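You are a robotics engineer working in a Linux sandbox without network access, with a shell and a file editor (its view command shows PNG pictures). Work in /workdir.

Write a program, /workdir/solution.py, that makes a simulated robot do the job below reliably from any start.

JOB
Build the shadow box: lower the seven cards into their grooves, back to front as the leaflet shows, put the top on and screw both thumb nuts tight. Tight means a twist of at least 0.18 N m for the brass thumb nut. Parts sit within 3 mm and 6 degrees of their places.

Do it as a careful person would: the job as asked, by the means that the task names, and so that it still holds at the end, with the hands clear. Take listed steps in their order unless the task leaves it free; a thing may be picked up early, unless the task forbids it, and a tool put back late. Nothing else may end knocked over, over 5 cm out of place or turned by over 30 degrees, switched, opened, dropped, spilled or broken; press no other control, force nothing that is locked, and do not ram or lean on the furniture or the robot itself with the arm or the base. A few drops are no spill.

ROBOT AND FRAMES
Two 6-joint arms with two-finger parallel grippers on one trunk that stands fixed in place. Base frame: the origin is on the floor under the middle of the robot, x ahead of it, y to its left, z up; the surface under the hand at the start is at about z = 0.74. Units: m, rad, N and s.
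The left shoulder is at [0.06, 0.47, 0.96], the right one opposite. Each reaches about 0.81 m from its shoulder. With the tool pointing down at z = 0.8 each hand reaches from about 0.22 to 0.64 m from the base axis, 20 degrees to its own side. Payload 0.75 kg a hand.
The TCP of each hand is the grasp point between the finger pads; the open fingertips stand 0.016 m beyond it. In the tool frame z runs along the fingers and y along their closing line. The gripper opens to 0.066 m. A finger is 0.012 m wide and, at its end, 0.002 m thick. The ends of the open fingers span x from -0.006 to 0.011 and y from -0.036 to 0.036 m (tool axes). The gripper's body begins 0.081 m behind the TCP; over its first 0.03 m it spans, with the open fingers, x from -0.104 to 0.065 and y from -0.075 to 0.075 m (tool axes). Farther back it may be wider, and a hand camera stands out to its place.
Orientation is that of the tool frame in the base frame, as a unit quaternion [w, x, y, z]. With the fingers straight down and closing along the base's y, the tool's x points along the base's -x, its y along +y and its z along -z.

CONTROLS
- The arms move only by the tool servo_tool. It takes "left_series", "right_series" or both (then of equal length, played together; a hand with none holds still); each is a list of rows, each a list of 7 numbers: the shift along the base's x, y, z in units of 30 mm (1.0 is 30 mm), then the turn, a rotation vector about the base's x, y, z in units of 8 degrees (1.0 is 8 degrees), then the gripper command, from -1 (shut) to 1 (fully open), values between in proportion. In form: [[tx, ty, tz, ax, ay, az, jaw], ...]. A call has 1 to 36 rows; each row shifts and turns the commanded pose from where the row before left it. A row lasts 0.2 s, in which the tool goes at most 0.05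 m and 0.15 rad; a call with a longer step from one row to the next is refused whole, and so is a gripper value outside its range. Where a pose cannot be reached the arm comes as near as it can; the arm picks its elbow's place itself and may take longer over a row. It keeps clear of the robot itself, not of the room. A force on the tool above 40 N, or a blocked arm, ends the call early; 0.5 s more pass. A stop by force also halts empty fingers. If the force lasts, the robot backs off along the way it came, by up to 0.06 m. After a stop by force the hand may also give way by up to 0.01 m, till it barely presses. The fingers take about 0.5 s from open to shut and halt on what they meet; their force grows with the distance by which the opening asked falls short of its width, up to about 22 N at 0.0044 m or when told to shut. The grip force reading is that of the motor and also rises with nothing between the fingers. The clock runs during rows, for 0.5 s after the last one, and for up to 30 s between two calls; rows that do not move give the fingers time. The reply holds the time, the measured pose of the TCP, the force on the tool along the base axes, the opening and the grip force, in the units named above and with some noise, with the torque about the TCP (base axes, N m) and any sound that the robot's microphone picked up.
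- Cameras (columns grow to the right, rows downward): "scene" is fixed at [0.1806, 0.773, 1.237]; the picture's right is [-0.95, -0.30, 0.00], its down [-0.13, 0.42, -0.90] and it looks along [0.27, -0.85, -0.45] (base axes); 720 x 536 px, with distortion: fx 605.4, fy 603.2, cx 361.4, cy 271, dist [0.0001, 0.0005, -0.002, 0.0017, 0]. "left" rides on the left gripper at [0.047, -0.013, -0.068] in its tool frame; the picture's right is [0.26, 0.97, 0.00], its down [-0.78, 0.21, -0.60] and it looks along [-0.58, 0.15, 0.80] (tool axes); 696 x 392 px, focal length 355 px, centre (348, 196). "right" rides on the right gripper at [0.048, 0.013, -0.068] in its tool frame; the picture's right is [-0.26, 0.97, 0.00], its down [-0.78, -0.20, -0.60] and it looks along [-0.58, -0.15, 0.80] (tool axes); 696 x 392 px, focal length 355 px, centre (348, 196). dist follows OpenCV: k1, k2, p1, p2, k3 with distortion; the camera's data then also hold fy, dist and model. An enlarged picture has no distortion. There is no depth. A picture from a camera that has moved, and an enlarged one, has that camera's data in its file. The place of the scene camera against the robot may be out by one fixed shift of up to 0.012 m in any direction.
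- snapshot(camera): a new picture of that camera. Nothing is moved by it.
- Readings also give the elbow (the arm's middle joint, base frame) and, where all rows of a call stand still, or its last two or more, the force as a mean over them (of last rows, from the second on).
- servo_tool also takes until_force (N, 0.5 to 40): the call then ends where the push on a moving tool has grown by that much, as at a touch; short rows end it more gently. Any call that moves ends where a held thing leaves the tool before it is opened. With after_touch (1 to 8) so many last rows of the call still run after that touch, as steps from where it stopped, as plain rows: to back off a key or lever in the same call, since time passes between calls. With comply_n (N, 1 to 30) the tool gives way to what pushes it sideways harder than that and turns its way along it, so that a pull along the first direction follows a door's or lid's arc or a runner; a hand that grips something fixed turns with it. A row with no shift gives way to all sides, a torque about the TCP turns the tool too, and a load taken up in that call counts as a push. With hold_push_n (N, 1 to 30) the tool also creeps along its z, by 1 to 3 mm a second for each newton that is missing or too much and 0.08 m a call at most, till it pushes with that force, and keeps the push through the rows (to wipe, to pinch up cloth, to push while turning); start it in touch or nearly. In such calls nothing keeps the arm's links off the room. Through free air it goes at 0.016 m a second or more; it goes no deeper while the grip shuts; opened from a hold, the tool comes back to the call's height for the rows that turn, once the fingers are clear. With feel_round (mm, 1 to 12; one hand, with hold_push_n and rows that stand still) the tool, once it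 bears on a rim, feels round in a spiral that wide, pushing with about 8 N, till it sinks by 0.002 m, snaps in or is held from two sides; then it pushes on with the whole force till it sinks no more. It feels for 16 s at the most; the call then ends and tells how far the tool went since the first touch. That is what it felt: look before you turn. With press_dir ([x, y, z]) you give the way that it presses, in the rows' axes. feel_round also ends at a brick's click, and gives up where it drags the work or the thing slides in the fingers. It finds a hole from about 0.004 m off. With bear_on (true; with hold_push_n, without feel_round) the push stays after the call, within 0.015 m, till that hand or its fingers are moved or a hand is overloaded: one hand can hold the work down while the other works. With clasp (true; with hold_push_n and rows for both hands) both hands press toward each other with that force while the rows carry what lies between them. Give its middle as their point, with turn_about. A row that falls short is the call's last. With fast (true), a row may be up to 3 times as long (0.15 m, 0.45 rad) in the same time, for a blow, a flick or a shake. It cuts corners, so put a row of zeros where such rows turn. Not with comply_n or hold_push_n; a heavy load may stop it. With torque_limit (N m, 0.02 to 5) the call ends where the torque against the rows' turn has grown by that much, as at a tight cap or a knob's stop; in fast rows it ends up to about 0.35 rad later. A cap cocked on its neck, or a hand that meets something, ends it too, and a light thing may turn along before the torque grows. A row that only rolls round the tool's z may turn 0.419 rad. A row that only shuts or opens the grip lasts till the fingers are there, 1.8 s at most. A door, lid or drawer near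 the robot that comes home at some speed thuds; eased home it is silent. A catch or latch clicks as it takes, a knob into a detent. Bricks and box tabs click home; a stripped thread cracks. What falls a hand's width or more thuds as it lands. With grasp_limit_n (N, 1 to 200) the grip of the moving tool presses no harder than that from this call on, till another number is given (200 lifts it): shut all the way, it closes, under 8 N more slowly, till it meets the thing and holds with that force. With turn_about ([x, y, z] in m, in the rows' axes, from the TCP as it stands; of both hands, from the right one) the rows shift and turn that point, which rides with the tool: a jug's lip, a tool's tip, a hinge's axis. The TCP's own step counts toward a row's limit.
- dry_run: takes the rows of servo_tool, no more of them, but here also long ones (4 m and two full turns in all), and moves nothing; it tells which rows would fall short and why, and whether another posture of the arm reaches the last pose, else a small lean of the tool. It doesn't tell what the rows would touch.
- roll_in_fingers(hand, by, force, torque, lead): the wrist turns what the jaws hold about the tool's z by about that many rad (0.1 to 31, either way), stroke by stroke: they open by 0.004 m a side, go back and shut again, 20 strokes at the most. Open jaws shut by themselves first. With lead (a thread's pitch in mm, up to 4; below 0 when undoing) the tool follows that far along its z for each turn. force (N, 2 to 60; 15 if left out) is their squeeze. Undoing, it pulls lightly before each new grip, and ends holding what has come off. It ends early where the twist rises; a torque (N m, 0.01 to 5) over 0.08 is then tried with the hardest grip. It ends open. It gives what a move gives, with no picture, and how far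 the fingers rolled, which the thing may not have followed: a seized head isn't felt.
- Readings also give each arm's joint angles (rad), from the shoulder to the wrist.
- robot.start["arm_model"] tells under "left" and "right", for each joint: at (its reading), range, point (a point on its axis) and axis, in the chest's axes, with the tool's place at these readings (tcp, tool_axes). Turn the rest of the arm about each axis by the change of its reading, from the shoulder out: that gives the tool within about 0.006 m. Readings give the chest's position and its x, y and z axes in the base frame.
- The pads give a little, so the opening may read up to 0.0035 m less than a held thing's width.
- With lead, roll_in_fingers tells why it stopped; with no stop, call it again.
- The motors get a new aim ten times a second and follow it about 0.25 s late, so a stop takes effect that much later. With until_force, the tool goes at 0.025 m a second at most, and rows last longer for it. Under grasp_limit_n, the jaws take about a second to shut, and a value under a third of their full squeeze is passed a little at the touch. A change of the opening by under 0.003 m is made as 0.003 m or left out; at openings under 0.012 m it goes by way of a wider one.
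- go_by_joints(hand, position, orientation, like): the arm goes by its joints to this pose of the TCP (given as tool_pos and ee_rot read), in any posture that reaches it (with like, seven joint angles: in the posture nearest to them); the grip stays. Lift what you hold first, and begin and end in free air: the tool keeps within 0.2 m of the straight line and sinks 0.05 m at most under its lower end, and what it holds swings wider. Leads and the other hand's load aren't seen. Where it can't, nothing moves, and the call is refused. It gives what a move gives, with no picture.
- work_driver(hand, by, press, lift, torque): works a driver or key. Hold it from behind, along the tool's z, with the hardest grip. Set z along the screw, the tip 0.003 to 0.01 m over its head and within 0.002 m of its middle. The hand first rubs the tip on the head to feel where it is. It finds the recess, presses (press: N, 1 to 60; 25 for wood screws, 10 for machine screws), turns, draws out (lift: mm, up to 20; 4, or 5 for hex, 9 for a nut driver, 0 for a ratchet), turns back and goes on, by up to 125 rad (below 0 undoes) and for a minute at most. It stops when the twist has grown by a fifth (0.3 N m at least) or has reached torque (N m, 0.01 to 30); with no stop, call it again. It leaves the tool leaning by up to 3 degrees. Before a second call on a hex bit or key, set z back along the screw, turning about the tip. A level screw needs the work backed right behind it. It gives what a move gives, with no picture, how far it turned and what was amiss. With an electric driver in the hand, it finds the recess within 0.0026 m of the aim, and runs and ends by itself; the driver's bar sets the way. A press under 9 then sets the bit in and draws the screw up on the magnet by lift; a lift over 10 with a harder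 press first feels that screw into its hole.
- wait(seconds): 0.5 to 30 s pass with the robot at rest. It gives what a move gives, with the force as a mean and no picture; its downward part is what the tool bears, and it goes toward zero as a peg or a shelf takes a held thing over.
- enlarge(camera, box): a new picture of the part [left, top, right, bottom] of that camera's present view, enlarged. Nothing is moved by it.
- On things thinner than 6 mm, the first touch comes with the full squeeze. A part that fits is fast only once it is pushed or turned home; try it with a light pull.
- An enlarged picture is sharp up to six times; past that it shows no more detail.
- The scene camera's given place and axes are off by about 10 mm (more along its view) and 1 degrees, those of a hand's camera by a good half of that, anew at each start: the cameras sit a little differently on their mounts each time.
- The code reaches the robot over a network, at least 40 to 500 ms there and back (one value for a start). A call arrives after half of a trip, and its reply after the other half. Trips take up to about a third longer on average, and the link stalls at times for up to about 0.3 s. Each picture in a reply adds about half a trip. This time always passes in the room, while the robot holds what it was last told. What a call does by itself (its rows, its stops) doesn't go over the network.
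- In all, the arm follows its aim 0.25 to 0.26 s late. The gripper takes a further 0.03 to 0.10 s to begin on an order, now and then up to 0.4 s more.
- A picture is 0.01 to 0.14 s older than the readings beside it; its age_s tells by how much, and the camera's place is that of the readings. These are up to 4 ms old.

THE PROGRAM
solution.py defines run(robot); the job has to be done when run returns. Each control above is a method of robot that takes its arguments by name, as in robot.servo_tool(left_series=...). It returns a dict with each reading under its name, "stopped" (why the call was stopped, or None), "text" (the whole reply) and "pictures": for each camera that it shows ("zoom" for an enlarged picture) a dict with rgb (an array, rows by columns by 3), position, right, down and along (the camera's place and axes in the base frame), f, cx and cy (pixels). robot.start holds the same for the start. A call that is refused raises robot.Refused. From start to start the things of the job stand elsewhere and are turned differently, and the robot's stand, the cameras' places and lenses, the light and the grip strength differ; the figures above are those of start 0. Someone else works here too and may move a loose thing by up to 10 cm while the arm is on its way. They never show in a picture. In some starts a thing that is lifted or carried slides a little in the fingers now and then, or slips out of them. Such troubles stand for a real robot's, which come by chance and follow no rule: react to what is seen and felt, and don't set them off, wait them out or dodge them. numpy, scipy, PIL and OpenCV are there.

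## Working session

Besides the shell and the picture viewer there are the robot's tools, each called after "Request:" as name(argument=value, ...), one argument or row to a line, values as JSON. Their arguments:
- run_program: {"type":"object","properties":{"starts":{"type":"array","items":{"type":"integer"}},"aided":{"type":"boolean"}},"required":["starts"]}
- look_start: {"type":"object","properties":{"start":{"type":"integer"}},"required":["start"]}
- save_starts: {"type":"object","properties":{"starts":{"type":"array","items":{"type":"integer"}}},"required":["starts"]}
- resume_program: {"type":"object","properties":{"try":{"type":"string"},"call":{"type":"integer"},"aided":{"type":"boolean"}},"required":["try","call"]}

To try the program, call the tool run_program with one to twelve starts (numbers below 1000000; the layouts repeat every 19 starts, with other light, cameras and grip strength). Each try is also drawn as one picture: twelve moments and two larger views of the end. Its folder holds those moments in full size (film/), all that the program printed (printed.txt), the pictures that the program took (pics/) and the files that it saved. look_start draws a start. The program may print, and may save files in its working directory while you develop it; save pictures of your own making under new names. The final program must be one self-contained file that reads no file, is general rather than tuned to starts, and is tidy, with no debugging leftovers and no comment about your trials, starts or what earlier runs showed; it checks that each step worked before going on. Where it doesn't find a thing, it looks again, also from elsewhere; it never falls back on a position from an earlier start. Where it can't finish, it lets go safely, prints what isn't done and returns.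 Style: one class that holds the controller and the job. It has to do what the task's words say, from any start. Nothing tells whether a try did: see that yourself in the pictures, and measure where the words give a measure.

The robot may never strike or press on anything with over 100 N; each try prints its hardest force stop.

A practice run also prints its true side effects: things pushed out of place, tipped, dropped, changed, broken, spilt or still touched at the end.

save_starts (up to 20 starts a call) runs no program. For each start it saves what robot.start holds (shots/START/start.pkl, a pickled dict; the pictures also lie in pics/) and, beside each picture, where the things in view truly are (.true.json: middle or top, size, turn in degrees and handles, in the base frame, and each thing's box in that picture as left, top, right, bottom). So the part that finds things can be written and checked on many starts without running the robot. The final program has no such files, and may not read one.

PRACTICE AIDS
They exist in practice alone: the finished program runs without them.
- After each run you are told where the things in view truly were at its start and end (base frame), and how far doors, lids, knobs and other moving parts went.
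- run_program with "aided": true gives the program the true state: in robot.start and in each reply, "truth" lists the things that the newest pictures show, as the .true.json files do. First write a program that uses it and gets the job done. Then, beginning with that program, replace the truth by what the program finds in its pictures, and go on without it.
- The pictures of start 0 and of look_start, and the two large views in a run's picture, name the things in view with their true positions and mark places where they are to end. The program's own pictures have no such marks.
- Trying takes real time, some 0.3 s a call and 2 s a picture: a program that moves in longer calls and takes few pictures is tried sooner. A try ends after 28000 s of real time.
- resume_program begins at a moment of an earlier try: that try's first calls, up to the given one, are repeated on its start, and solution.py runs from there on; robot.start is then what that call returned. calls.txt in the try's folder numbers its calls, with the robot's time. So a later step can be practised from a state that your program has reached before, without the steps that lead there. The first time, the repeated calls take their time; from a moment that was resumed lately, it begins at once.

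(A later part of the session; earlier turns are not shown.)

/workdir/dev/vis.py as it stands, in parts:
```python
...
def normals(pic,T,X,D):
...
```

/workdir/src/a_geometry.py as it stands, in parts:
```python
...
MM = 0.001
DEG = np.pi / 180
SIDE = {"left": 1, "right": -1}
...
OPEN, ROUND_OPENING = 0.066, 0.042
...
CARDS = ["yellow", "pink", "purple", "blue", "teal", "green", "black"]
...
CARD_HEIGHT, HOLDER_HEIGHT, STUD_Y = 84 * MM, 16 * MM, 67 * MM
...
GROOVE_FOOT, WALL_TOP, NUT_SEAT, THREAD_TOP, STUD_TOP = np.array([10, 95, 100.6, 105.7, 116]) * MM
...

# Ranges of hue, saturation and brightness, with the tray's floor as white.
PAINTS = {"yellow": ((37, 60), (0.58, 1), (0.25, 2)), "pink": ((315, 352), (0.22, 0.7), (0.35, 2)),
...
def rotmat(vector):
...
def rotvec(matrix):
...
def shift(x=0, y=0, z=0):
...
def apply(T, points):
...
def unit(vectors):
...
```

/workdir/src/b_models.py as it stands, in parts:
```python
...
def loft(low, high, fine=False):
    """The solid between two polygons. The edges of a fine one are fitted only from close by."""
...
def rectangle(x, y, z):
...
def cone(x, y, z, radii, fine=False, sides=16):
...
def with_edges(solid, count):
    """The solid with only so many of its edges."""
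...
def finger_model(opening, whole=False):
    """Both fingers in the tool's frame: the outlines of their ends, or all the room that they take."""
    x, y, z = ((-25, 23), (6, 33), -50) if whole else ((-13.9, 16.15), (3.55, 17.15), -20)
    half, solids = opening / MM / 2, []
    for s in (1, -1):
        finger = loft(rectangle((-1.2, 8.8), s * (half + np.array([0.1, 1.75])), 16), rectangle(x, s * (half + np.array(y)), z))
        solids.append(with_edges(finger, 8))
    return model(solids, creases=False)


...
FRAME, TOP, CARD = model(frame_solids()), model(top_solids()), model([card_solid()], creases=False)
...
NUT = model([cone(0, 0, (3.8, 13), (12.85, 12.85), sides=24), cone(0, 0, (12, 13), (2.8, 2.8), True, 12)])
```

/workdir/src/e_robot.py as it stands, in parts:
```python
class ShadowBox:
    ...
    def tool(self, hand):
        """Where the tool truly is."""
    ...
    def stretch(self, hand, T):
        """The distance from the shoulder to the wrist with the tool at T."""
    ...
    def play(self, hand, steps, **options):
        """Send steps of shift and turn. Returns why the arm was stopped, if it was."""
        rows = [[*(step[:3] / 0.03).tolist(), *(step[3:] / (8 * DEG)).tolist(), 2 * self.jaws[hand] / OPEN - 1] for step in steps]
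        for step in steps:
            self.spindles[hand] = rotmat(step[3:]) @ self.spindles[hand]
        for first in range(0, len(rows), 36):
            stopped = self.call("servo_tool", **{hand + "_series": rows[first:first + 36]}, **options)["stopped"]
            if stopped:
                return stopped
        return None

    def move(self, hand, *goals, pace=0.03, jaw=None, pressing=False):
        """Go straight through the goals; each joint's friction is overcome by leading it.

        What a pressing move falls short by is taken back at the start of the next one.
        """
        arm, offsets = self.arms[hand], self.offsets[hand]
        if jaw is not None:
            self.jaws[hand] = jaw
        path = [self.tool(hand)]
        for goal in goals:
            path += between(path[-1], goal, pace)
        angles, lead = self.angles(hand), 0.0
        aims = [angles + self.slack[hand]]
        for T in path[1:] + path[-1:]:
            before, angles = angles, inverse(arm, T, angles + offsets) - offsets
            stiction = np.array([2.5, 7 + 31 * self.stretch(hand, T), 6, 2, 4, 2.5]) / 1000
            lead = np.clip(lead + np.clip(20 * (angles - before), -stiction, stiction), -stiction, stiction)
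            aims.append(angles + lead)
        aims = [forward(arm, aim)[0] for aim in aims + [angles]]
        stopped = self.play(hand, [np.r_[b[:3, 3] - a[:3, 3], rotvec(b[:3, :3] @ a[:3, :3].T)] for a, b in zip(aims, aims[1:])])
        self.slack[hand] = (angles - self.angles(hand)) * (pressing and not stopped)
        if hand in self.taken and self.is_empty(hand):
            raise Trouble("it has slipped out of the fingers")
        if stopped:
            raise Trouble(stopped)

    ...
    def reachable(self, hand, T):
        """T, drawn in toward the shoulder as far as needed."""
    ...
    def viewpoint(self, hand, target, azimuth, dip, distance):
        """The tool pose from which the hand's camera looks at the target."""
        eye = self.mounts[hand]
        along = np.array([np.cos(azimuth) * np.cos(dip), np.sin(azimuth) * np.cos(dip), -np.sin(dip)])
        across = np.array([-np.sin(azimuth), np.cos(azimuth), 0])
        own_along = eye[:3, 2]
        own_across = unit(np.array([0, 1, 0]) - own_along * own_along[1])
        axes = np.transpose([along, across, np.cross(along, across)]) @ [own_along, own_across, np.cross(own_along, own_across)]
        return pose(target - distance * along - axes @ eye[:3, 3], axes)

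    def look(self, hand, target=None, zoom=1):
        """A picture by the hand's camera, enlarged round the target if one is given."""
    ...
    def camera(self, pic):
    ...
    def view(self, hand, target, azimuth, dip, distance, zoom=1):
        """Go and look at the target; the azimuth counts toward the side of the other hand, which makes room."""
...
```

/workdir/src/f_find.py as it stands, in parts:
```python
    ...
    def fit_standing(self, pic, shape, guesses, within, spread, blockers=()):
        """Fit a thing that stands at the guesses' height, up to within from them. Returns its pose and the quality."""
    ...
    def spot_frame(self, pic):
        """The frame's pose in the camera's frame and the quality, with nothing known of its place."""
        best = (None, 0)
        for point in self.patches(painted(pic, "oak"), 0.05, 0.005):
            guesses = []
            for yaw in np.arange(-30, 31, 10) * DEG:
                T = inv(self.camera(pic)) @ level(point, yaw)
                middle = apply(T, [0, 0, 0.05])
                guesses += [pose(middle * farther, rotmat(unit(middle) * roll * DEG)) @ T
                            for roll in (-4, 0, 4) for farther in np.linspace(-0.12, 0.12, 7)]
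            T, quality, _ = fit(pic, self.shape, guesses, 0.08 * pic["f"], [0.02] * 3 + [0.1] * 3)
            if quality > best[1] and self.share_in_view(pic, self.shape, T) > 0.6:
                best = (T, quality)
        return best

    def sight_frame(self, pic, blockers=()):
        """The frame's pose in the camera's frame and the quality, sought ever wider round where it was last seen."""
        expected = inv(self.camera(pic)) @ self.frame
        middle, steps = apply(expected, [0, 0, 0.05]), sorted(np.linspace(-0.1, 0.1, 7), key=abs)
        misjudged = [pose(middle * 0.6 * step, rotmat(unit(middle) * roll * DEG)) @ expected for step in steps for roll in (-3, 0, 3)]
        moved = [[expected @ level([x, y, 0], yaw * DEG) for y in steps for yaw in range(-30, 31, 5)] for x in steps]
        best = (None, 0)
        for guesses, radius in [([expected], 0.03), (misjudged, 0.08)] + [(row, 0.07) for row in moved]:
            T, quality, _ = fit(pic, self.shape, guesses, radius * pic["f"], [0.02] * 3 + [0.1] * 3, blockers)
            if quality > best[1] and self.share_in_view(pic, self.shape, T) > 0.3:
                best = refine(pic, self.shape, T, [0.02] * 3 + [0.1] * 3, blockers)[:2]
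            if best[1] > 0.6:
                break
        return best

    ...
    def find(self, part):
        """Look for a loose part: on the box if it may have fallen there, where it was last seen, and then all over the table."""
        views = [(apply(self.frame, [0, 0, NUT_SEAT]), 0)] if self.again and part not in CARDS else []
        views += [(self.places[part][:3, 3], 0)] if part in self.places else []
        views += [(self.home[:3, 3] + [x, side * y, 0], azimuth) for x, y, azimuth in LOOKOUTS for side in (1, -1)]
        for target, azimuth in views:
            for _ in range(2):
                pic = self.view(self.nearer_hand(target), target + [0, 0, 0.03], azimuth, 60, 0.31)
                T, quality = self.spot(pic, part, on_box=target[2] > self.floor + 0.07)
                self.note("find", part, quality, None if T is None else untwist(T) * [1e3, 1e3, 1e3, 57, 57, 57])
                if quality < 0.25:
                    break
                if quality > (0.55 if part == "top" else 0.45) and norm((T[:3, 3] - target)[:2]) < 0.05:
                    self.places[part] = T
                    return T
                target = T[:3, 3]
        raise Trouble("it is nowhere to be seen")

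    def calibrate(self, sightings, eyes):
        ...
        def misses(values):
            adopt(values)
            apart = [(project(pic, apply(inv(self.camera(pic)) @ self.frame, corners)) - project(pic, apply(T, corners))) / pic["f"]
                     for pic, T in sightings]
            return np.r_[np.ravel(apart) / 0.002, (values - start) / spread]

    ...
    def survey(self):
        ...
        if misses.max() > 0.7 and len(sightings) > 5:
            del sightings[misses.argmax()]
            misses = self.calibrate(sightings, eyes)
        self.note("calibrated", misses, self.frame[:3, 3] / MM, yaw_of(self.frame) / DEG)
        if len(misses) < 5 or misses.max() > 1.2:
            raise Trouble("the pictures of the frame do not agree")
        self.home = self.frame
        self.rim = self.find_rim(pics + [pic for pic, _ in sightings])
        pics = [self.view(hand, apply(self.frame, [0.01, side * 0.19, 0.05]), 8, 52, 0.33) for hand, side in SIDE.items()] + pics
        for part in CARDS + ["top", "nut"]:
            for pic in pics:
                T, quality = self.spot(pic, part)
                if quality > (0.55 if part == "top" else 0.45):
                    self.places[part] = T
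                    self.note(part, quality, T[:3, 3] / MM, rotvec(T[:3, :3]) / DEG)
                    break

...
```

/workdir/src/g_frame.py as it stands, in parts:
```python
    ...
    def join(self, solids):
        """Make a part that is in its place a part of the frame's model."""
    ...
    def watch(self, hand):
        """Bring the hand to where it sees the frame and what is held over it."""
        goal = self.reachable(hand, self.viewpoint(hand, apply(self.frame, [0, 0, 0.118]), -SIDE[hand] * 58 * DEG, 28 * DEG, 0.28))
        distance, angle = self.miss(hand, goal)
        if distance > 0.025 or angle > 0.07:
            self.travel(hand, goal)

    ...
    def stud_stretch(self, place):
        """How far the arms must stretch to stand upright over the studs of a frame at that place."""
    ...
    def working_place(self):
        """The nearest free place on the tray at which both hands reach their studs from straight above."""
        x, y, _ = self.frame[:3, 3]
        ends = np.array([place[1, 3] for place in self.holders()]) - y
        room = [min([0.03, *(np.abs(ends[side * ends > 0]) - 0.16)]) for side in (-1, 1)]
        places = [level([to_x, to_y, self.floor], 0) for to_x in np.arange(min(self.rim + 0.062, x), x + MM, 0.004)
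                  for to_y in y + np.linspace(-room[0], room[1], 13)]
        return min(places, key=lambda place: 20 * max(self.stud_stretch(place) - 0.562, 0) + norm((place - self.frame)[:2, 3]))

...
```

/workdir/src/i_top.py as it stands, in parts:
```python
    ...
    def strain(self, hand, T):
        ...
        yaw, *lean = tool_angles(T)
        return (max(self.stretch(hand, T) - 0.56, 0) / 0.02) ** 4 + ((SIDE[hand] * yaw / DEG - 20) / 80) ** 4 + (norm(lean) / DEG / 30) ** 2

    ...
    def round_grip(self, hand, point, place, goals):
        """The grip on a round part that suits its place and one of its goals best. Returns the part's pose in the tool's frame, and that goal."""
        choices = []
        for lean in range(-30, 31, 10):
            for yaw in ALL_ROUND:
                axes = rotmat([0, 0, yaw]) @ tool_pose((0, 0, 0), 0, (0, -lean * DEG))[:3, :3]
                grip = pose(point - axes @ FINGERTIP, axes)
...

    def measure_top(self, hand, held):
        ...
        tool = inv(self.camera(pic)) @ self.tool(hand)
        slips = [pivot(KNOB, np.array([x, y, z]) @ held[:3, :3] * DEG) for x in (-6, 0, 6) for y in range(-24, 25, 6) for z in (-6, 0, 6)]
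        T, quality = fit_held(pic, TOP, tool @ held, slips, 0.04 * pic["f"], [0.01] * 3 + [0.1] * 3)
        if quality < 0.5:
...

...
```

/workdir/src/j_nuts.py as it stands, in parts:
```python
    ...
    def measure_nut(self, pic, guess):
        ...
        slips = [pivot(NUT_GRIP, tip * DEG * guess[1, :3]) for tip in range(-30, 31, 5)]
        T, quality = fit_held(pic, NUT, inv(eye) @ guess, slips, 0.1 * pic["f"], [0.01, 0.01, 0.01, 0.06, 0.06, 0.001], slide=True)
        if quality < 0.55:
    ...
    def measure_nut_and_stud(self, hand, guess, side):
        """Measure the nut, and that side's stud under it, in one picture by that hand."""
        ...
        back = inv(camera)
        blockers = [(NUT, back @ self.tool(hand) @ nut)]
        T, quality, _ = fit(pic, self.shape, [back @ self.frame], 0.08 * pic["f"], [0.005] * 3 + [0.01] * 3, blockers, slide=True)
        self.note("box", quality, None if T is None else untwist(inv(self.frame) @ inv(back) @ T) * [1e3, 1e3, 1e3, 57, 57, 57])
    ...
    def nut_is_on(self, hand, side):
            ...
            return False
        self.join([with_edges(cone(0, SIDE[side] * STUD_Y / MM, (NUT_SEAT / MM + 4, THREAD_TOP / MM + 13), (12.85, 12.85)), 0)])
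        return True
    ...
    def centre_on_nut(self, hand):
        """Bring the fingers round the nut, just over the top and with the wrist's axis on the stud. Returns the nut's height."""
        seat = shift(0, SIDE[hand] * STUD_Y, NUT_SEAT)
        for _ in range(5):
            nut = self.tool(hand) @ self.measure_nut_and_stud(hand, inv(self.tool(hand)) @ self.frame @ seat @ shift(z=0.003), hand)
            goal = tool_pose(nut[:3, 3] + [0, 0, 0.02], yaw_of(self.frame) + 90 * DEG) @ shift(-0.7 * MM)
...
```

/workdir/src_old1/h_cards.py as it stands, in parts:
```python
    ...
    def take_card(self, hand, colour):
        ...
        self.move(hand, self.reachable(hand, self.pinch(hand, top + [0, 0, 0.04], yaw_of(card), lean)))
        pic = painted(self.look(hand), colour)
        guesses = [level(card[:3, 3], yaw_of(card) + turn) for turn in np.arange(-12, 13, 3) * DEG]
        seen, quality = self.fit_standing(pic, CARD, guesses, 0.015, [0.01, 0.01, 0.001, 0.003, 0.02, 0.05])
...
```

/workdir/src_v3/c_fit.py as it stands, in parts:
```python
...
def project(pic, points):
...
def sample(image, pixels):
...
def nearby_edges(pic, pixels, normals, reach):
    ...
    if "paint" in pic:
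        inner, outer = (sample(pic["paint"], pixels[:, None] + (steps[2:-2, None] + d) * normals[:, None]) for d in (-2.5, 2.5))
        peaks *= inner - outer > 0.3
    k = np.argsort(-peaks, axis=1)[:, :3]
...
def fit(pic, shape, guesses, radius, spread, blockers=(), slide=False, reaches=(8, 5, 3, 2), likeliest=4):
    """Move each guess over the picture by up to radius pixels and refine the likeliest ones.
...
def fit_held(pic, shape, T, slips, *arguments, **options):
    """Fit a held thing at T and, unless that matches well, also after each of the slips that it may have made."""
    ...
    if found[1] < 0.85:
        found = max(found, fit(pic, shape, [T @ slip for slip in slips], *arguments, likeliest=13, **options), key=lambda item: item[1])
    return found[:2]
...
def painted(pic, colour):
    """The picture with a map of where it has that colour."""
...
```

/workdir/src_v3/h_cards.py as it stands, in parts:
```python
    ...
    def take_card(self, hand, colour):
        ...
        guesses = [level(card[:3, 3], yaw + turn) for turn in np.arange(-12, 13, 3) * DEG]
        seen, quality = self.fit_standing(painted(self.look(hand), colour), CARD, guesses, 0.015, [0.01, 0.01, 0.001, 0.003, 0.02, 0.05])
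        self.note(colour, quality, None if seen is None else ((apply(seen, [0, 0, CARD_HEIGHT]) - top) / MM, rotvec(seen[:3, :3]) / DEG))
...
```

```bash
cd /workdir && cp -r src src_v4 && python3 - <<'EOF'
import glob
def sub(f,a,b):
    f='src/'+f; s=open(f).read(); assert s.count(a)==1,(f,a,s.count(a)); open(f,'w').write(s.replace(a,b))
sub('b_models.py','''        finger = loft(rectangle((-1.2, 8.8), s * (half + np.array([0.1, 1.75])), 16), rectangle(x, s * (half + np.array(y)), z))
        solids.append(with_edges(finger, 8))''','''        end = rectangle((-1.2, 8.8), s * (half + np.array([0.1, 1.75])), 16)
        solids.append(with_edges(loft(end, rectangle(x, s * (half + np.array(y)), z)), 8))''')
sub('c_fit.py','''inner, outer = (sample(pic["paint"], pixels[:, None] + (steps[2:-2, None] + d) * normals[:, None]) for d in (-2.5, 2.5))''',
'''inner, outer = (sample(pic["paint"], pixels[:, None] + (steps[2:-2, None] + d) * normals[:, None])
                        for d in (-2.5, 2.5))''')
sub('c_fit.py','''        found = max(found, fit(pic, shape, [T @ slip for slip in slips], *arguments, likeliest=13, **options), key=lambda item: item[1])''',
'''        slipped = fit(pic, shape, [T @ slip for slip in slips], *arguments, likeliest=13, **options)
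        found = max(found, slipped, key=lambda item: item[1])''')
sub('e_robot.py','''        rows = [[*(step[:3] / 0.03).tolist(), *(step[3:] / (8 * DEG)).tolist(), 2 * self.jaws[hand] / OPEN - 1] for step in steps]''',
'''        jaw = 2 * self.jaws[hand] / OPEN - 1
        rows = [[*(step[:3] / 0.03).tolist(), *(step[3:] / (8 * DEG)).tolist(), jaw] for step in steps]''')
sub('e_robot.py','''        stopped = self.play(hand, [np.r_[b[:3, 3] - a[:3, 3], rotvec(b[:3, :3] @ a[:3, :3].T)] for a, b in zip(aims, aims[1:])])''',
'''        steps = [np.r_[b[:3, 3] - a[:3, 3], rotvec(b[:3, :3] @ a[:3, :3].T)] for a, b in zip(aims, aims[1:])]
        stopped = self.play(hand, steps)''')
sub('e_robot.py','''        axes = np.transpose([along, across, np.cross(along, across)]) @ [own_along, own_across, np.cross(own_along, own_across)]''',
'''        own_axes = [own_along, own_across, np.cross(own_along, own_across)]
        axes = np.transpose([along, across, np.cross(along, across)]) @ own_axes''')
sub('f_find.py','''rotmat(unit(middle) * roll * DEG)) @ expected for step in steps for roll in (-3, 0, 3)]''','''rotmat(unit(middle) * roll * DEG)) @ expected
                     for step in steps for roll in (-3, 0, 3)]''')
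sub('f_find.py','''"""Look for a loose part: on the box if it may have fallen there, where it was last seen, and then all over the table."""''',
'''"""Look for a loose part: on the box if it may have fallen there, where it was last seen, then all over."""''')
sub('f_find.py','''            apart = [(project(pic, apply(inv(self.camera(pic)) @ self.frame, corners)) - project(pic, apply(T, corners))) / pic["f"]
                     for pic, T in sightings]''','''            apart = [(project(pic, apply(inv(self.camera(pic)) @ self.frame, corners))
                      - project(pic, apply(T, corners))) / pic["f"] for pic, T in sightings]''')
sub('f_find.py','''        pics = [self.view(hand, apply(self.frame, [0.01, side * 0.19, 0.05]), 8, 52, 0.33) for hand, side in SIDE.items()] + pics
        for part in CARDS + ["top", "nut"]:
            for pic in pics:''','''        nearer = [self.view(hand, apply(self.frame, [0.01, side * 0.19, 0.05]), 8, 52, 0.33) for hand, side in SIDE.items()]
        for part in CARDS + ["top", "nut"]:
            for pic in nearer + pics:''')
sub('g_frame.py','''        goal = self.reachable(hand, self.viewpoint(hand, apply(self.frame, [0, 0, 0.118]), -SIDE[hand] * 58 * DEG, 28 * DEG, 0.28))''',
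'''        target = apply(self.frame, [0, 0, 0.118])
        goal = self.reachable(hand, self.viewpoint(hand, target, -SIDE[hand] * 58 * DEG, 28 * DEG, 0.28))''')
sub('g_frame.py','''        return min(places, key=lambda place: 20 * max(self.stud_stretch(place) - 0.562, 0) + norm((place - self.frame)[:2, 3]))''',
'''        return min(places, key=lambda T: 20 * max(self.stud_stretch(T) - 0.562, 0) + norm((T - self.frame)[:2, 3]))''')
sub('h_cards.py','''        seen, quality = self.fit_standing(painted(self.look(hand), colour), CARD, guesses, 0.015, [0.01, 0.01, 0.001, 0.003, 0.02, 0.05])''',
'''        pic = painted(self.look(hand), colour)
        seen, quality = self.fit_standing(pic, CARD, guesses, 0.015, [0.01, 0.01, 0.001, 0.003, 0.02, 0.05])''')
sub('i_top.py','''        return (max(self.stretch(hand, T) - 0.56, 0) / 0.02) ** 4 + ((SIDE[hand] * yaw / DEG - 20) / 80) ** 4 + (norm(lean) / DEG / 30) ** 2''',
'''        far = max(self.stretch(hand, T) - 0.56, 0)
        return (far / 0.02) ** 4 + ((SIDE[hand] * yaw / DEG - 20) / 80) ** 4 + (norm(lean) / DEG / 30) ** 2''')
sub('i_top.py','''"""The grip on a round part that suits its place and one of its goals best. Returns the part's pose in the tool's frame, and that goal."""''',
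'''"""The grip on a round part that suits its place and one of its goals best.

        Returns the part's pose in the tool's frame, and that goal.
        """''')
sub('i_top.py','''@ held[:3, :3] * DEG) for x in (-6, 0, 6) for y''','''@ held[:3, :3] * DEG)
                 for x in (-6, 0, 6) for y''')
sub('j_nuts.py','''        T, quality = fit_held(pic, NUT, inv(eye) @ guess, slips, 0.1 * pic["f"], [0.01, 0.01, 0.01, 0.06, 0.06, 0.001], slide=True)''',
'''        spread = [0.01, 0.01, 0.01, 0.06, 0.06, 0.001]
        T, quality = fit_held(pic, NUT, inv(eye) @ guess, slips, 0.1 * pic["f"], spread, slide=True)''')
sub('j_nuts.py','''        blockers = [(NUT, back @ self.tool(hand) @ nut)]
        T, quality, _ = fit(pic, self.shape, [back @ self.frame], 0.08 * pic["f"], [0.005] * 3 + [0.01] * 3, blockers, slide=True)''',
'''        spread, blockers = [0.005] * 3 + [0.01] * 3, [(NUT, back @ self.tool(hand) @ nut)]
        T, quality, _ = fit(pic, self.shape, [back @ self.frame], 0.08 * pic["f"], spread, blockers, slide=True)''')
sub('j_nuts.py','''        self.join([with_edges(cone(0, SIDE[side] * STUD_Y / MM, (NUT_SEAT / MM + 4, THREAD_TOP / MM + 13), (12.85, 12.85)), 0)])''',
'''        heights = NUT_SEAT / MM + 4, THREAD_TOP / MM + 13
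        self.join([with_edges(cone(0, SIDE[side] * STUD_Y / MM, heights, (12.85, 12.85)), 0)])''')
sub('j_nuts.py','''"""Bring the fingers round the nut, just over the top and with the wrist's axis on the stud. Returns the nut's height."""''',
'''"""Bring the fingers round the nut, with the wrist's axis on the stud. Returns the nut's height over its seat."""''')
sub('j_nuts.py','''            nut = self.tool(hand) @ self.measure_nut_and_stud(hand, inv(self.tool(hand)) @ self.frame @ seat @ shift(z=0.003), hand)''',
'''            guess = inv(self.tool(hand)) @ self.frame @ seat @ shift(z=0.003)
            nut = self.tool(hand) @ self.measure_nut_and_stud(hand, guess, hand)''')
sub('a_geometry.py','''# Ranges of hue''','''# How far a fit may shift and turn a thing whose place is known roughly, or fairly well.
ROUGH, FAIR = [0.02] * 3 + [0.1] * 3, [0.01] * 3 + [0.1] * 3

# Ranges of hue''')
for f in glob.glob('src/[b-z]_*.py'):
    s=open(f).read(); open(f,'w').write(s.replace('[0.02] * 3 + [0.1] * 3','ROUGH').replace('[0.01] * 3 + [0.1] * 3','FAIR'))
EOF
python3 dev/final.py; awk 'length>125' solution.py | wc -l; grep -nE "import|open\(|print\(|truth|#" solution.py | cut -c1-170; python3 -c "import solution"; cp solution.py dev/solution_v2.py
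```

```text
1374 lines
0
7:import cv2
8:import numpy as np
9:from numpy.linalg import inv, norm
10:from scipy.optimize import least_squares
11:from scipy.spatial.transform import Rotation
25:# The cards from back to front, as the leaflet shows them.
30:# A card's lower corners, and the frame's studs, which are also the top's holes.
33:# Where the fingertips take the top and a nut.
36:# Where a part is tried, one place after the other, round the place at which it is seen to belong.
39:# Where a missing part is looked for, to either side of the frame's first place, and at which azimuth.
42:# Heights over the frame's foot.
45:# Twists as the wrist reads them, with its own friction: the least that proves 0.18 N m, and the one aimed at.
48:# How far a fit may shift and turn a thing whose place is known roughly, or fairly well.
51:# Ranges of hue, saturation and brightness, with the tray's floor as white.
63:# Poses are 4 x 4 matrices.
155:# A model is a set of convex solids with their edges. Sizes are given in mm.
255:# Fitting models to pictures. T is the pose of the model in the camera's frame.
459:    # The arms
604:    # The cameras
665:    # Finding things
883:    # The frame
973:    # The cards
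1011:        # The picture is least sure of the distance, which the pinch tells as well.
1061:    # The top
1158:    # The nuts
1179:            # From so near only a part of the box shows, which tells little of its distance and its tilt.
1314:        print(f"The {hand} nut is down and bore {borne:.2f} N m.")
1318:    # The job
1350:                print(f"Trouble with {name}: {trouble}.")
1369:        print("Not done: " + "; ".join(step[0] for step in steps) + "." if steps else "The shadow box is built.")
```

Request:
run_program(
  starts=[1901,2002,3103,4204,5305,6406,7507,8608,9709,10810,11911,13012],
)

```text
start 1901: the program ran to its end; ended at 912 s after 554 calls; force stops 0; side effects: none; picture: runs/043_start1901/film.png
truly, at the start (base frame, m): black tree card middle [0.51, -0.18, 0.787], turned -90.0 degrees; green meadow card middle [0.505, 0.195, 0.787], turned -90.0 degrees; teal pine wood card middle [0.63, -0.18, 0.787], turned -90.0 degrees; blue hill card middle [0.565, 0.195, 0.787], turned -90.0 degrees; purple mountain card middle [0.57, -0.18, 0.787], turned -90.0 degrees; pink cloud card middle [0.445, 0.195, 0.787], turned -90.0 degrees; yellow sun card middle [0.625, 0.195, 0.787], turned -90.0 degrees; oak top with a knob middle [0.505, 0.377, 0.767], turned -41.0 degrees; brass thumb nut middle [0.605, -0.3, 0.751], turned 90.0 degrees; brass thumb nut middle [0.535, -0.3, 0.751], turned 90.0 degrees; grooved oak frame middle [0.549, 0.01, 0.802], turned -90.0 degrees; shadow box project tray middle [0.53, 0.01, 0.75], turned -90.0 degrees
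truly, at the end (base frame, m): black tree card middle [0.523, 0.009, 0.797], turned -90.0 degrees; green meadow card middle [0.532, 0.009, 0.797], turned -90.0 degrees; teal pine wood card middle [0.542, 0.008, 0.797], turned -90.0 degrees; oak top with a knob middle [0.55, 0.009, 0.851], turned -90.0 degrees; brass thumb nut middle [0.551, -0.058, 0.852], turned 59.0 degrees; brass thumb nut middle [0.55, 0.076, 0.852], turned 72.0 degrees; grooved oak frame middle [0.55, 0.009, 0.802], turned -90.0 degrees
Trouble with putting the right nut on: the nut is not at the fingers.
The right nut is down and bore 0.34 N m.
The left nut is down and bore 0.32 N m.
The shadow box is built.

start 2002: the program ran to its end; ended at 829 s after 447 calls; force stops 0; side effects: none; picture: runs/043_start2002/film.png
truly, at the start (base frame, m): black tree card middle [0.41, -0.18, 0.787], turned -90.0 degrees; green meadow card middle [0.405, 0.195, 0.787], turned -90.0 degrees; teal pine wood card middle [0.53, -0.18, 0.787], turned -90.0 degrees; blue hill card middle [0.465, 0.195, 0.787], turned -90.0 degrees; purple mountain card middle [0.47, -0.18, 0.787], turned -90.0 degrees; pink cloud card middle [0.345, 0.195, 0.787], turned -90.0 degrees; yellow sun card middle [0.525, 0.195, 0.787], turned -90.0 degrees; oak top with a knob middle [0.379, 0.382, 0.765], turned 44.0 degrees; brass thumb nut middle [0.505, -0.3, 0.751], turned 90.0 degrees; brass thumb nut middle [0.435, -0.3, 0.751], turned 90.0 degrees; grooved oak frame middle [0.45, 0.01, 0.802], turned -90.0 degrees; shadow box project tray middle [0.43, 0.01, 0.75], turned -90.0 degrees
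truly, at the end (base frame, m): black tree card middle [0.397, 0.009, 0.797], turned -91.0 degrees; green meadow card middle [0.406, 0.009, 0.797], turned -90.0 degrees; teal pine wood card middle [0.415, 0.008, 0.797], turned -90.0 degrees; oak top with a knob middle [0.425, 0.009, 0.851], turned 89.0 degrees; brass thumb nut middle [0.425, 0.076, 0.852], turned 56.0 degrees; brass thumb nut middle [0.424, -0.058, 0.852], turned 32.0 degrees; grooved oak frame middle [0.424, 0.009, 0.802], turned -90.0 degrees; shadow box project tray middle [0.43, 0.01, 0.75], turned -90.0 degrees
The right nut is down and bore 0.31 N m.
The left nut is down and bore 0.35 N m.
The shadow box is built.

start 3103: the program ran to its end; ended at 640 s after 400 calls; force stops 0; side effects: none; picture: runs/043_start3103/film.png
truly, at the start (base frame, m): black tree card middle [0.36, -0.18, 0.787], turned -90.0 degrees; green meadow card middle [0.355, 0.195, 0.787], turned -90.0 degrees; teal pine wood card middle [0.48, -0.18, 0.787], turned -90.0 degrees; blue hill card middle [0.415, 0.195, 0.787], turned -90.0 degrees; purple mountain card middle [0.42, -0.18, 0.787], turned -90.0 degrees; pink cloud card middle [0.295, 0.195, 0.787], turned -90.0 degrees; yellow sun card middle [0.475, 0.195, 0.787], turned -90.0 degrees; oak top with a knob middle [0.431, 0.401, 0.767], turned 107.0 degrees; brass thumb nut middle [0.455, -0.3, 0.751], turned 90.0 degrees; brass thumb nut middle [0.385, -0.3, 0.751], turned 90.0 degrees; grooved oak frame middle [0.399, 0.01, 0.802], turned -90.0 degrees; shadow box project tray middle [0.38, 0.01, 0.75], turned -90.0 degrees; shadow box leaflet middle [0.708, 0.051, 0.873], turned -95.0 degrees
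truly, at the end (base frame, m): black tree card middle [0.375, 0.006, 0.797], turned -96.0 degrees; green meadow card middle [0.384, 0.006, 0.797], turned -96.0 degrees; teal pine wood card middle [0.393, 0.004, 0.797], turned -96.0 degrees; oak top with a knob middle [0.401, 0.004, 0.851], turned 85.0 degrees; brass thumb nut middle [0.408, 0.07, 0.852], turned 95.0 degrees; brass thumb nut middle [0.395, -0.064, 0.852], turned 66.0 degrees; grooved oak frame middle [0.401, 0.003, 0.802], turned -96.0 degrees; shadow box project tray middle [0.38, 0.01, 0.75], turned -90.0 degrees
The right nut is down and bore 0.32 N m.
The left nut is down and bore 0.31 N m.
The shadow box is built.

start 4204: the program ran to its end; ended at 855 s after 505 calls; force stops 0; side effects: none; picture: runs/043_start4204/film.png
truly, at the start (base frame, m): black tree card middle [0.46, -0.18, 0.787], turned -90.0 degrees; green meadow card middle [0.455, 0.195, 0.787], turned -90.0 degrees; teal pine wood card middle [0.58, -0.18, 0.787], turned -90.0 degrees; blue hill card middle [0.515, 0.195, 0.787], turned -90.0 degrees; purple mountain card middle [0.52, -0.18, 0.787], turned -90.0 degrees; pink cloud card middle [0.395, 0.195, 0.787], turned -90.0 degrees; yellow sun card middle [0.575, 0.195, 0.787], turned -90.0 degrees; oak top with a knob middle [0.552, 0.403, 0.767], turned -144.0 degrees; brass thumb nut middle [0.555, -0.3, 0.751], turned 90.0 degrees; brass thumb nut middle [0.485, -0.3, 0.751], turned 90.0 degrees; grooved oak frame middle [0.499, 0.01, 0.802], turned -90.0 degrees; shadow box project tray middle [0.48, 0.01, 0.75], turned -90.0 degrees
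truly, at the end (base frame, m): black tree card middle [0.474, 0.011, 0.797], turned -90.0 degrees; green meadow card middle [0.483, 0.011, 0.797], turned -90.0 degrees; teal pine wood card middle [0.492, 0.011, 0.797], turned -90.0 degrees; oak top with a knob middle [0.5, 0.011, 0.851], turned 90.0 degrees; brass thumb nut middle [0.5, -0.057, 0.852], turned -113.0 degrees; brass thumb nut middle [0.501, 0.077, 0.852], turned 100.0 degrees; grooved oak frame middle [0.5, 0.01, 0.802], turned -90.0 degrees; shadow box project tray middle [0.48, 0.01, 0.75], turned -90.0 degrees
Trouble with finding the parts: the pictures of the frame do not agree.
The right nut is down and bore 0.32 N m.
The left nut is down and bore 0.24 N m.
The shadow box is built.

start 5305: the program ran to its end; ended at 902 s after 491 calls; force stops 0; side effects: none; picture: runs/043_start5305/film.png
truly, at the start (base frame, m): black tree card middle [0.46, -0.18, 0.787], turned -90.0 degrees; green meadow card middle [0.455, 0.195, 0.787], turned -90.0 degrees; teal pine wood card middle [0.58, -0.18, 0.787], turned -90.0 degrees; blue hill card middle [0.515, 0.195, 0.787], turned -90.0 degrees; purple mountain card middle [0.52, -0.18, 0.787], turned -90.0 degrees; pink cloud card middle [0.395, 0.195, 0.787], turned -90.0 degrees; yellow sun card middle [0.575, 0.195, 0.787], turned -90.0 degrees; oak top with a knob middle [0.58, 0.313, 0.766], turned -179.0 degrees; brass thumb nut middle [0.565, -0.317, 0.751], turned -16.0 degrees; brass thumb nut middle [0.485, -0.3, 0.751], turned 90.0 degrees; grooved oak frame middle [0.499, 0.01, 0.802], turned -90.0 degrees; shadow box project tray middle [0.48, 0.01, 0.75], turned -90.0 degrees
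truly, at the end (base frame, m): black tree card middle [0.473, 0.008, 0.797], turned -90.0 degrees; green meadow card middle [0.482, 0.009, 0.797], turned -90.0 degrees; teal pine wood card middle [0.491, 0.009, 0.797], turned -90.0 degrees; oak top with a knob middle [0.5, 0.009, 0.851], turned 90.0 degrees; brass thumb nut middle [0.5, 0.076, 0.852], turned 0.0 degrees; brass thumb nut middle [0.5, -0.058, 0.852], turned 38.0 degrees; grooved oak frame middle [0.499, 0.009, 0.802], turned -90.0 degrees; shadow box project tray middle [0.48, 0.01, 0.75], turned -90.0 degrees
The right nut is down and bore 0.31 N m.
The left nut is down and bore 0.30 N m.
The shadow box is built.

start 6406: the program ran to its end; ended at 803 s after 451 calls; force stops 0; side effects: none; picture: runs/043_start6406/film.png
truly, at the start (base frame, m): black tree card middle [0.46, -0.18, 0.787], turned -90.0 degrees; green meadow card middle [0.455, 0.195, 0.787], turned -90.0 degrees; teal pine wood card middle [0.58, -0.18, 0.787], turned -90.0 degrees; blue hill card middle [0.515, 0.195, 0.787], turned -90.0 degrees; purple mountain card middle [0.52, -0.18, 0.787], turned -90.0 degrees; pink cloud card middle [0.395, 0.195, 0.787], turned -90.0 degrees; yellow sun card middle [0.575, 0.195, 0.787], turned -90.0 degrees; oak top with a knob middle [0.559, 0.397, 0.767], turned -112.0 degrees; brass thumb nut middle [0.537, -0.308, 0.751], turned 68.0 degrees; brass thumb nut middle [0.485, -0.3, 0.751], turned 90.0 degrees; grooved oak frame middle [0.5, 0.01, 0.802], turned -90.0 degrees; shadow box project tray middle [0.48, 0.01, 0.75], turned -90.0 degrees
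truly, at the end (base frame, m): black tree card middle [0.473, 0.008, 0.797], turned -90.0 degrees; green meadow card middle [0.483, 0.008, 0.797], turned -90.0 degrees; teal pine wood card middle [0.492, 0.008, 0.797], turned -90.0 degrees; blue hill card middle [0.501, 0.008, 0.797], turned -90.0 degrees; oak top with a knob middle [0.501, 0.008, 0.851], turned -91.0 degrees; brass thumb nut middle [0.501, 0.075, 0.852], turned 67.0 degrees; brass thumb nut middle [0.501, -0.059, 0.852], turned 72.0 degrees; grooved oak frame middle [0.5, 0.008, 0.802], turned -90.0 degrees; shadow box project tray middle [0.48, 0.01, 0.75], turned -90.0 degrees
The right nut is down and bore 0.29 N m.
The left nut is down and bore 0.31 N m.
The shadow box is built.

start 7507: the program ran to its end; ended at 799 s after 513 calls; force stops 0; side effects: none; picture: runs/043_start7507/film.png
truly, at the start (base frame, m): black tree card middle [0.46, -0.18, 0.787], turned -90.0 degrees; green meadow card middle [0.455, 0.195, 0.787], turned -90.0 degrees; teal pine wood card middle [0.58, -0.18, 0.787], turned -90.0 degrees; blue hill card middle [0.515, 0.195, 0.787], turned -90.0 degrees; purple mountain card middle [0.52, -0.18, 0.787], turned -90.0 degrees; pink cloud card middle [0.395, 0.195, 0.787], turned -90.0 degrees; yellow sun card middle [0.575, 0.195, 0.787], turned -90.0 degrees; oak top with a knob middle [0.374, 0.352, 0.767], turned 17.0 degrees; brass thumb nut middle [0.555, -0.3, 0.751], turned 90.0 degrees; brass thumb nut middle [0.478, -0.32, 0.751], turned 27.0 degrees; grooved oak frame middle [0.5, 0.01, 0.802], turned -90.0 degrees; shadow box project tray middle [0.48, 0.01, 0.75], turned -90.0 degrees
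truly, at the end (base frame, m): black tree card middle [0.474, 0.011, 0.797], turned -90.0 degrees; green meadow card middle [0.482, 0.011, 0.797], turned -91.0 degrees; teal pine wood card middle [0.491, 0.01, 0.797], turned -91.0 degrees; blue hill card middle [0.501, 0.009, 0.797], turned -91.0 degrees; oak top with a knob middle [0.5, 0.011, 0.851], turned -90.0 degrees; brass thumb nut middle [0.501, 0.077, 0.852], turned 77.0 degrees; brass thumb nut middle [0.5, -0.057, 0.852], turned -65.0 degrees; grooved oak frame middle [0.5, 0.01, 0.802], turned -91.0 degrees; shadow box project tray middle [0.48, 0.01, 0.75], turned -90.0 degrees
The right nut is down and bore 0.30 N m.
The left nut is down and bore 0.35 N m.
The shadow box is built.

start 8608: the program ran to its end; ended at 1039 s after 512 calls; force stops 0; side effects: none; picture: runs/043_start8608/film.png
truly, at the start (base frame, m): black tree card middle [0.51, -0.18, 0.787], turned -90.0 degrees; green meadow card middle [0.505, 0.195, 0.787], turned -90.0 degrees; teal pine wood card middle [0.63, -0.18, 0.787], turned -90.0 degrees; blue hill card middle [0.565, 0.195, 0.787], turned -90.0 degrees; purple mountain card middle [0.57, -0.18, 0.787], turned -90.0 degrees; pink cloud card middle [0.445, 0.195, 0.787], turned -90.0 degrees; yellow sun card middle [0.625, 0.195, 0.787], turned -90.0 degrees; oak top with a knob middle [0.505, 0.377, 0.767], turned -41.0 degrees; brass thumb nut middle [0.605, -0.3, 0.751], turned 90.0 degrees; brass thumb nut middle [0.535, -0.3, 0.751], turned 90.0 degrees; grooved oak frame middle [0.55, 0.01, 0.802], turned -90.0 degrees; shadow box project tray middle [0.53, 0.01, 0.75], turned -90.0 degrees
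truly, at the end (base frame, m): black tree card middle [0.525, 0.008, 0.797], turned -91.0 degrees; green meadow card middle [0.534, 0.009, 0.797], turned -91.0 degrees; teal pine wood card middle [0.543, 0.008, 0.797], turned -91.0 degrees; oak top with a knob middle [0.551, 0.009, 0.851], turned -91.0 degrees; brass thumb nut middle [0.552, 0.075, 0.852], turned 51.0 degrees; brass thumb nut middle [0.551, -0.059, 0.852], turned 24.0 degrees; grooved oak frame middle [0.551, 0.008, 0.802], turned -91.0 degrees
Trouble with putting the left nut on: the nut is not at the fingers.
The right nut is down and bore 0.33 N m.
The left nut is down and bore 0.30 N m.
The shadow box is built.

start 9709: the program ran to its end; ended at 749 s after 497 calls; force stops 0; side effects: none; picture: runs/043_start9709/film.png
truly, at the start (base frame, m): black tree card middle [0.46, -0.23, 0.787], turned -90.0 degrees; green meadow card middle [0.455, 0.145, 0.787], turned -90.0 degrees; teal pine wood card middle [0.58, -0.23, 0.787], turned -90.0 degrees; blue hill card middle [0.515, 0.145, 0.787], turned -90.0 degrees; purple mountain card middle [0.52, -0.23, 0.787], turned -90.0 degrees; pink cloud card middle [0.395, 0.145, 0.787], turned -90.0 degrees; yellow sun card middle [0.575, 0.145, 0.787], turned -90.0 degrees; oak top with a knob middle [0.477, 0.315, 0.766], turned 17.0 degrees; brass thumb nut middle [0.555, -0.35, 0.751], turned 90.0 degrees; brass thumb nut middle [0.495, -0.331, 0.751], turned 154.0 degrees; grooved oak frame middle [0.499, -0.04, 0.802], turned -90.0 degrees; shadow box project tray middle [0.48, -0.04, 0.75], turned -90.0 degrees
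truly, at the end (base frame, m): black tree card middle [0.374, -0.023, 0.797], turned -88.0 degrees; green meadow card middle [0.383, -0.022, 0.797], turned -88.0 degrees; teal pine wood card middle [0.392, -0.022, 0.797], turned -88.0 degrees; oak top with a knob middle [0.402, -0.022, 0.851], turned -89.0 degrees; brass thumb nut middle [0.403, -0.089, 0.852], turned 144.0 degrees; brass thumb nut middle [0.4, 0.045, 0.857], turned -170.0 degrees; grooved oak frame middle [0.401, -0.022, 0.802], turned -88.0 degrees; shadow box project tray middle [0.48, -0.04, 0.75], turned -90.0 degrees
Trouble with putting the left nut on: it has slipped out of the fingers.
Trouble with putting the left nut on: it has slipped out of the fingers.
Trouble with putting the right nut on: it does not sit on its stud.
Trouble with putting the right nut on: it is nowhere to be seen.
Trouble with putting the right nut on: it is nowhere to be seen.
Trouble with putting the right nut on: it is nowhere to be seen.
Trouble with putting the right nut on: it is nowhere to be seen.
Not done: putting the right nut on; tightening the right nut; tightening the left nut; putting the box back.

start 10810: the program ran to its end; ended at 659 s after 411 calls; force stops 0; side effects: none; picture: runs/043_start10810/film.png
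truly, at the start (base frame, m): black tree card middle [0.36, -0.18, 0.787], turned -90.0 degrees; green meadow card middle [0.355, 0.195, 0.787], turned -90.0 degrees; teal pine wood card middle [0.48, -0.18, 0.787], turned -90.0 degrees; blue hill card middle [0.415, 0.195, 0.787], turned -90.0 degrees; purple mountain card middle [0.42, -0.18, 0.787], turned -90.0 degrees; pink cloud card middle [0.295, 0.195, 0.787], turned -90.0 degrees; yellow sun card middle [0.475, 0.195, 0.787], turned -90.0 degrees; oak top with a knob middle [0.465, 0.379, 0.767], turned 130.0 degrees; brass thumb nut middle [0.455, -0.3, 0.751], turned 90.0 degrees; brass thumb nut middle [0.385, -0.3, 0.751], turned 90.0 degrees; grooved oak frame middle [0.399, 0.01, 0.802], turned -90.0 degrees; shadow box project tray middle [0.38, 0.01, 0.75], turned -90.0 degrees; shadow box leaflet middle [0.674, 0.031, 0.873], turned -92.0 degrees
truly, at the end (base frame, m): black tree card middle [0.373, 0.008, 0.797], turned -90.0 degrees; green meadow card middle [0.382, 0.008, 0.797], turned -90.0 degrees; teal pine wood card middle [0.391, 0.008, 0.797], turned -90.0 degrees; blue hill card middle [0.4, 0.008, 0.797], turned -90.0 degrees; purple mountain card middle [0.409, 0.007, 0.797], turned -90.0 degrees; oak top with a knob middle [0.399, 0.008, 0.851], turned 90.0 degrees; brass thumb nut middle [0.4, -0.059, 0.852], turned 70.0 degrees; brass thumb nut middle [0.4, 0.075, 0.852], turned 112.0 degrees; grooved oak frame middle [0.4, 0.008, 0.802], turned -90.0 degrees; shadow box project tray middle [0.38, 0.01, 0.75], turned -90.0 degrees
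The right nut is down and bore 0.33 N m.
The left nut is down and bore 0.30 N m.
The shadow box is built.

start 11911: the program ran to its end; ended at 741 s after 457 calls; force stops 0; side effects: none; picture: runs/043_start11911/film.png
truly, at the start (base frame, m): black tree card middle [0.41, -0.28, 0.787], turned -90.0 degrees; green meadow card middle [0.405, 0.095, 0.787], turned -90.0 degrees; teal pine wood card middle [0.53, -0.28, 0.787], turned -90.0 degrees; blue hill card middle [0.465, 0.095, 0.787], turned -90.0 degrees; purple mountain card middle [0.47, -0.28, 0.787], turned -90.0 degrees; pink cloud card middle [0.345, 0.095, 0.787], turned -90.0 degrees; yellow sun card middle [0.525, 0.095, 0.787], turned -90.0 degrees; oak top with a knob middle [0.435, 0.288, 0.767], turned -173.0 degrees; brass thumb nut middle [0.493, -0.414, 0.751], turned -142.0 degrees; brass thumb nut middle [0.428, -0.412, 0.751], turned 4.0 degrees; grooved oak frame middle [0.449, -0.09, 0.802], turned -90.0 degrees; shadow box project tray middle [0.43, -0.09, 0.75], turned -90.0 degrees
truly, at the end (base frame, m): black tree card middle [0.423, -0.09, 0.797], turned -90.0 degrees; green meadow card middle [0.432, -0.09, 0.797], turned -90.0 degrees; teal pine wood card middle [0.441, -0.09, 0.797], turned -90.0 degrees; blue hill card middle [0.45, -0.09, 0.797], turned -90.0 degrees; oak top with a knob middle [0.45, -0.089, 0.851], turned 90.0 degrees; brass thumb nut middle [0.45, -0.157, 0.852], turned -156.0 degrees; brass thumb nut middle [0.451, -0.023, 0.852], turned -6.0 degrees; grooved oak frame middle [0.45, -0.09, 0.802], turned -90.0 degrees; shadow box project tray middle [0.43, -0.09, 0.75], turned -90.0 degrees
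The right nut is down and bore 0.32 N m.
The left nut is down and bore 0.32 N m.
The shadow box is built.

start 13012: the program ran to its end; ended at 829 s after 515 calls; force stops 0; side effects: none; picture: runs/043_start13012/film.png
truly, at the start (base frame, m): black tree card middle [0.51, -0.18, 0.787], turned -90.0 degrees; green meadow card middle [0.505, 0.195, 0.787], turned -90.0 degrees; teal pine wood card middle [0.63, -0.18, 0.787], turned -90.0 degrees; blue hill card middle [0.565, 0.195, 0.787], turned -90.0 degrees; purple mountain card middle [0.57, -0.18, 0.787], turned -90.0 degrees; pink cloud card middle [0.445, 0.195, 0.787], turned -90.0 degrees; yellow sun card middle [0.625, 0.195, 0.787], turned -90.0 degrees; oak top with a knob middle [0.513, 0.4, 0.767], turned -153.0 degrees; brass thumb nut middle [0.613, -0.295, 0.751], turned 72.0 degrees; brass thumb nut middle [0.535, -0.3, 0.751], turned 90.0 degrees; grooved oak frame middle [0.55, 0.01, 0.802], turned -90.0 degrees; shadow box project tray middle [0.53, 0.01, 0.75], turned -90.0 degrees
truly, at the end (base frame, m): black tree card middle [0.523, 0.009, 0.797], turned -90.0 degrees; green meadow card middle [0.532, 0.009, 0.797], turned -90.0 degrees; teal pine wood card middle [0.541, 0.009, 0.797], turned -90.0 degrees; oak top with a knob middle [0.55, 0.009, 0.851], turned 90.0 degrees; brass thumb nut middle [0.55, 0.075, 0.852], turned 72.0 degrees; brass thumb nut middle [0.55, -0.059, 0.852], turned 41.0 degrees; grooved oak frame middle [0.549, 0.008, 0.802], turned -90.0 degrees; shadow box project tray middle [0.53, 0.01, 0.75], turned -90.0 degrees
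The right nut is down and bore 0.28 N m.
The left nut is down and bore 0.30 N m.
The shadow box is built.
```

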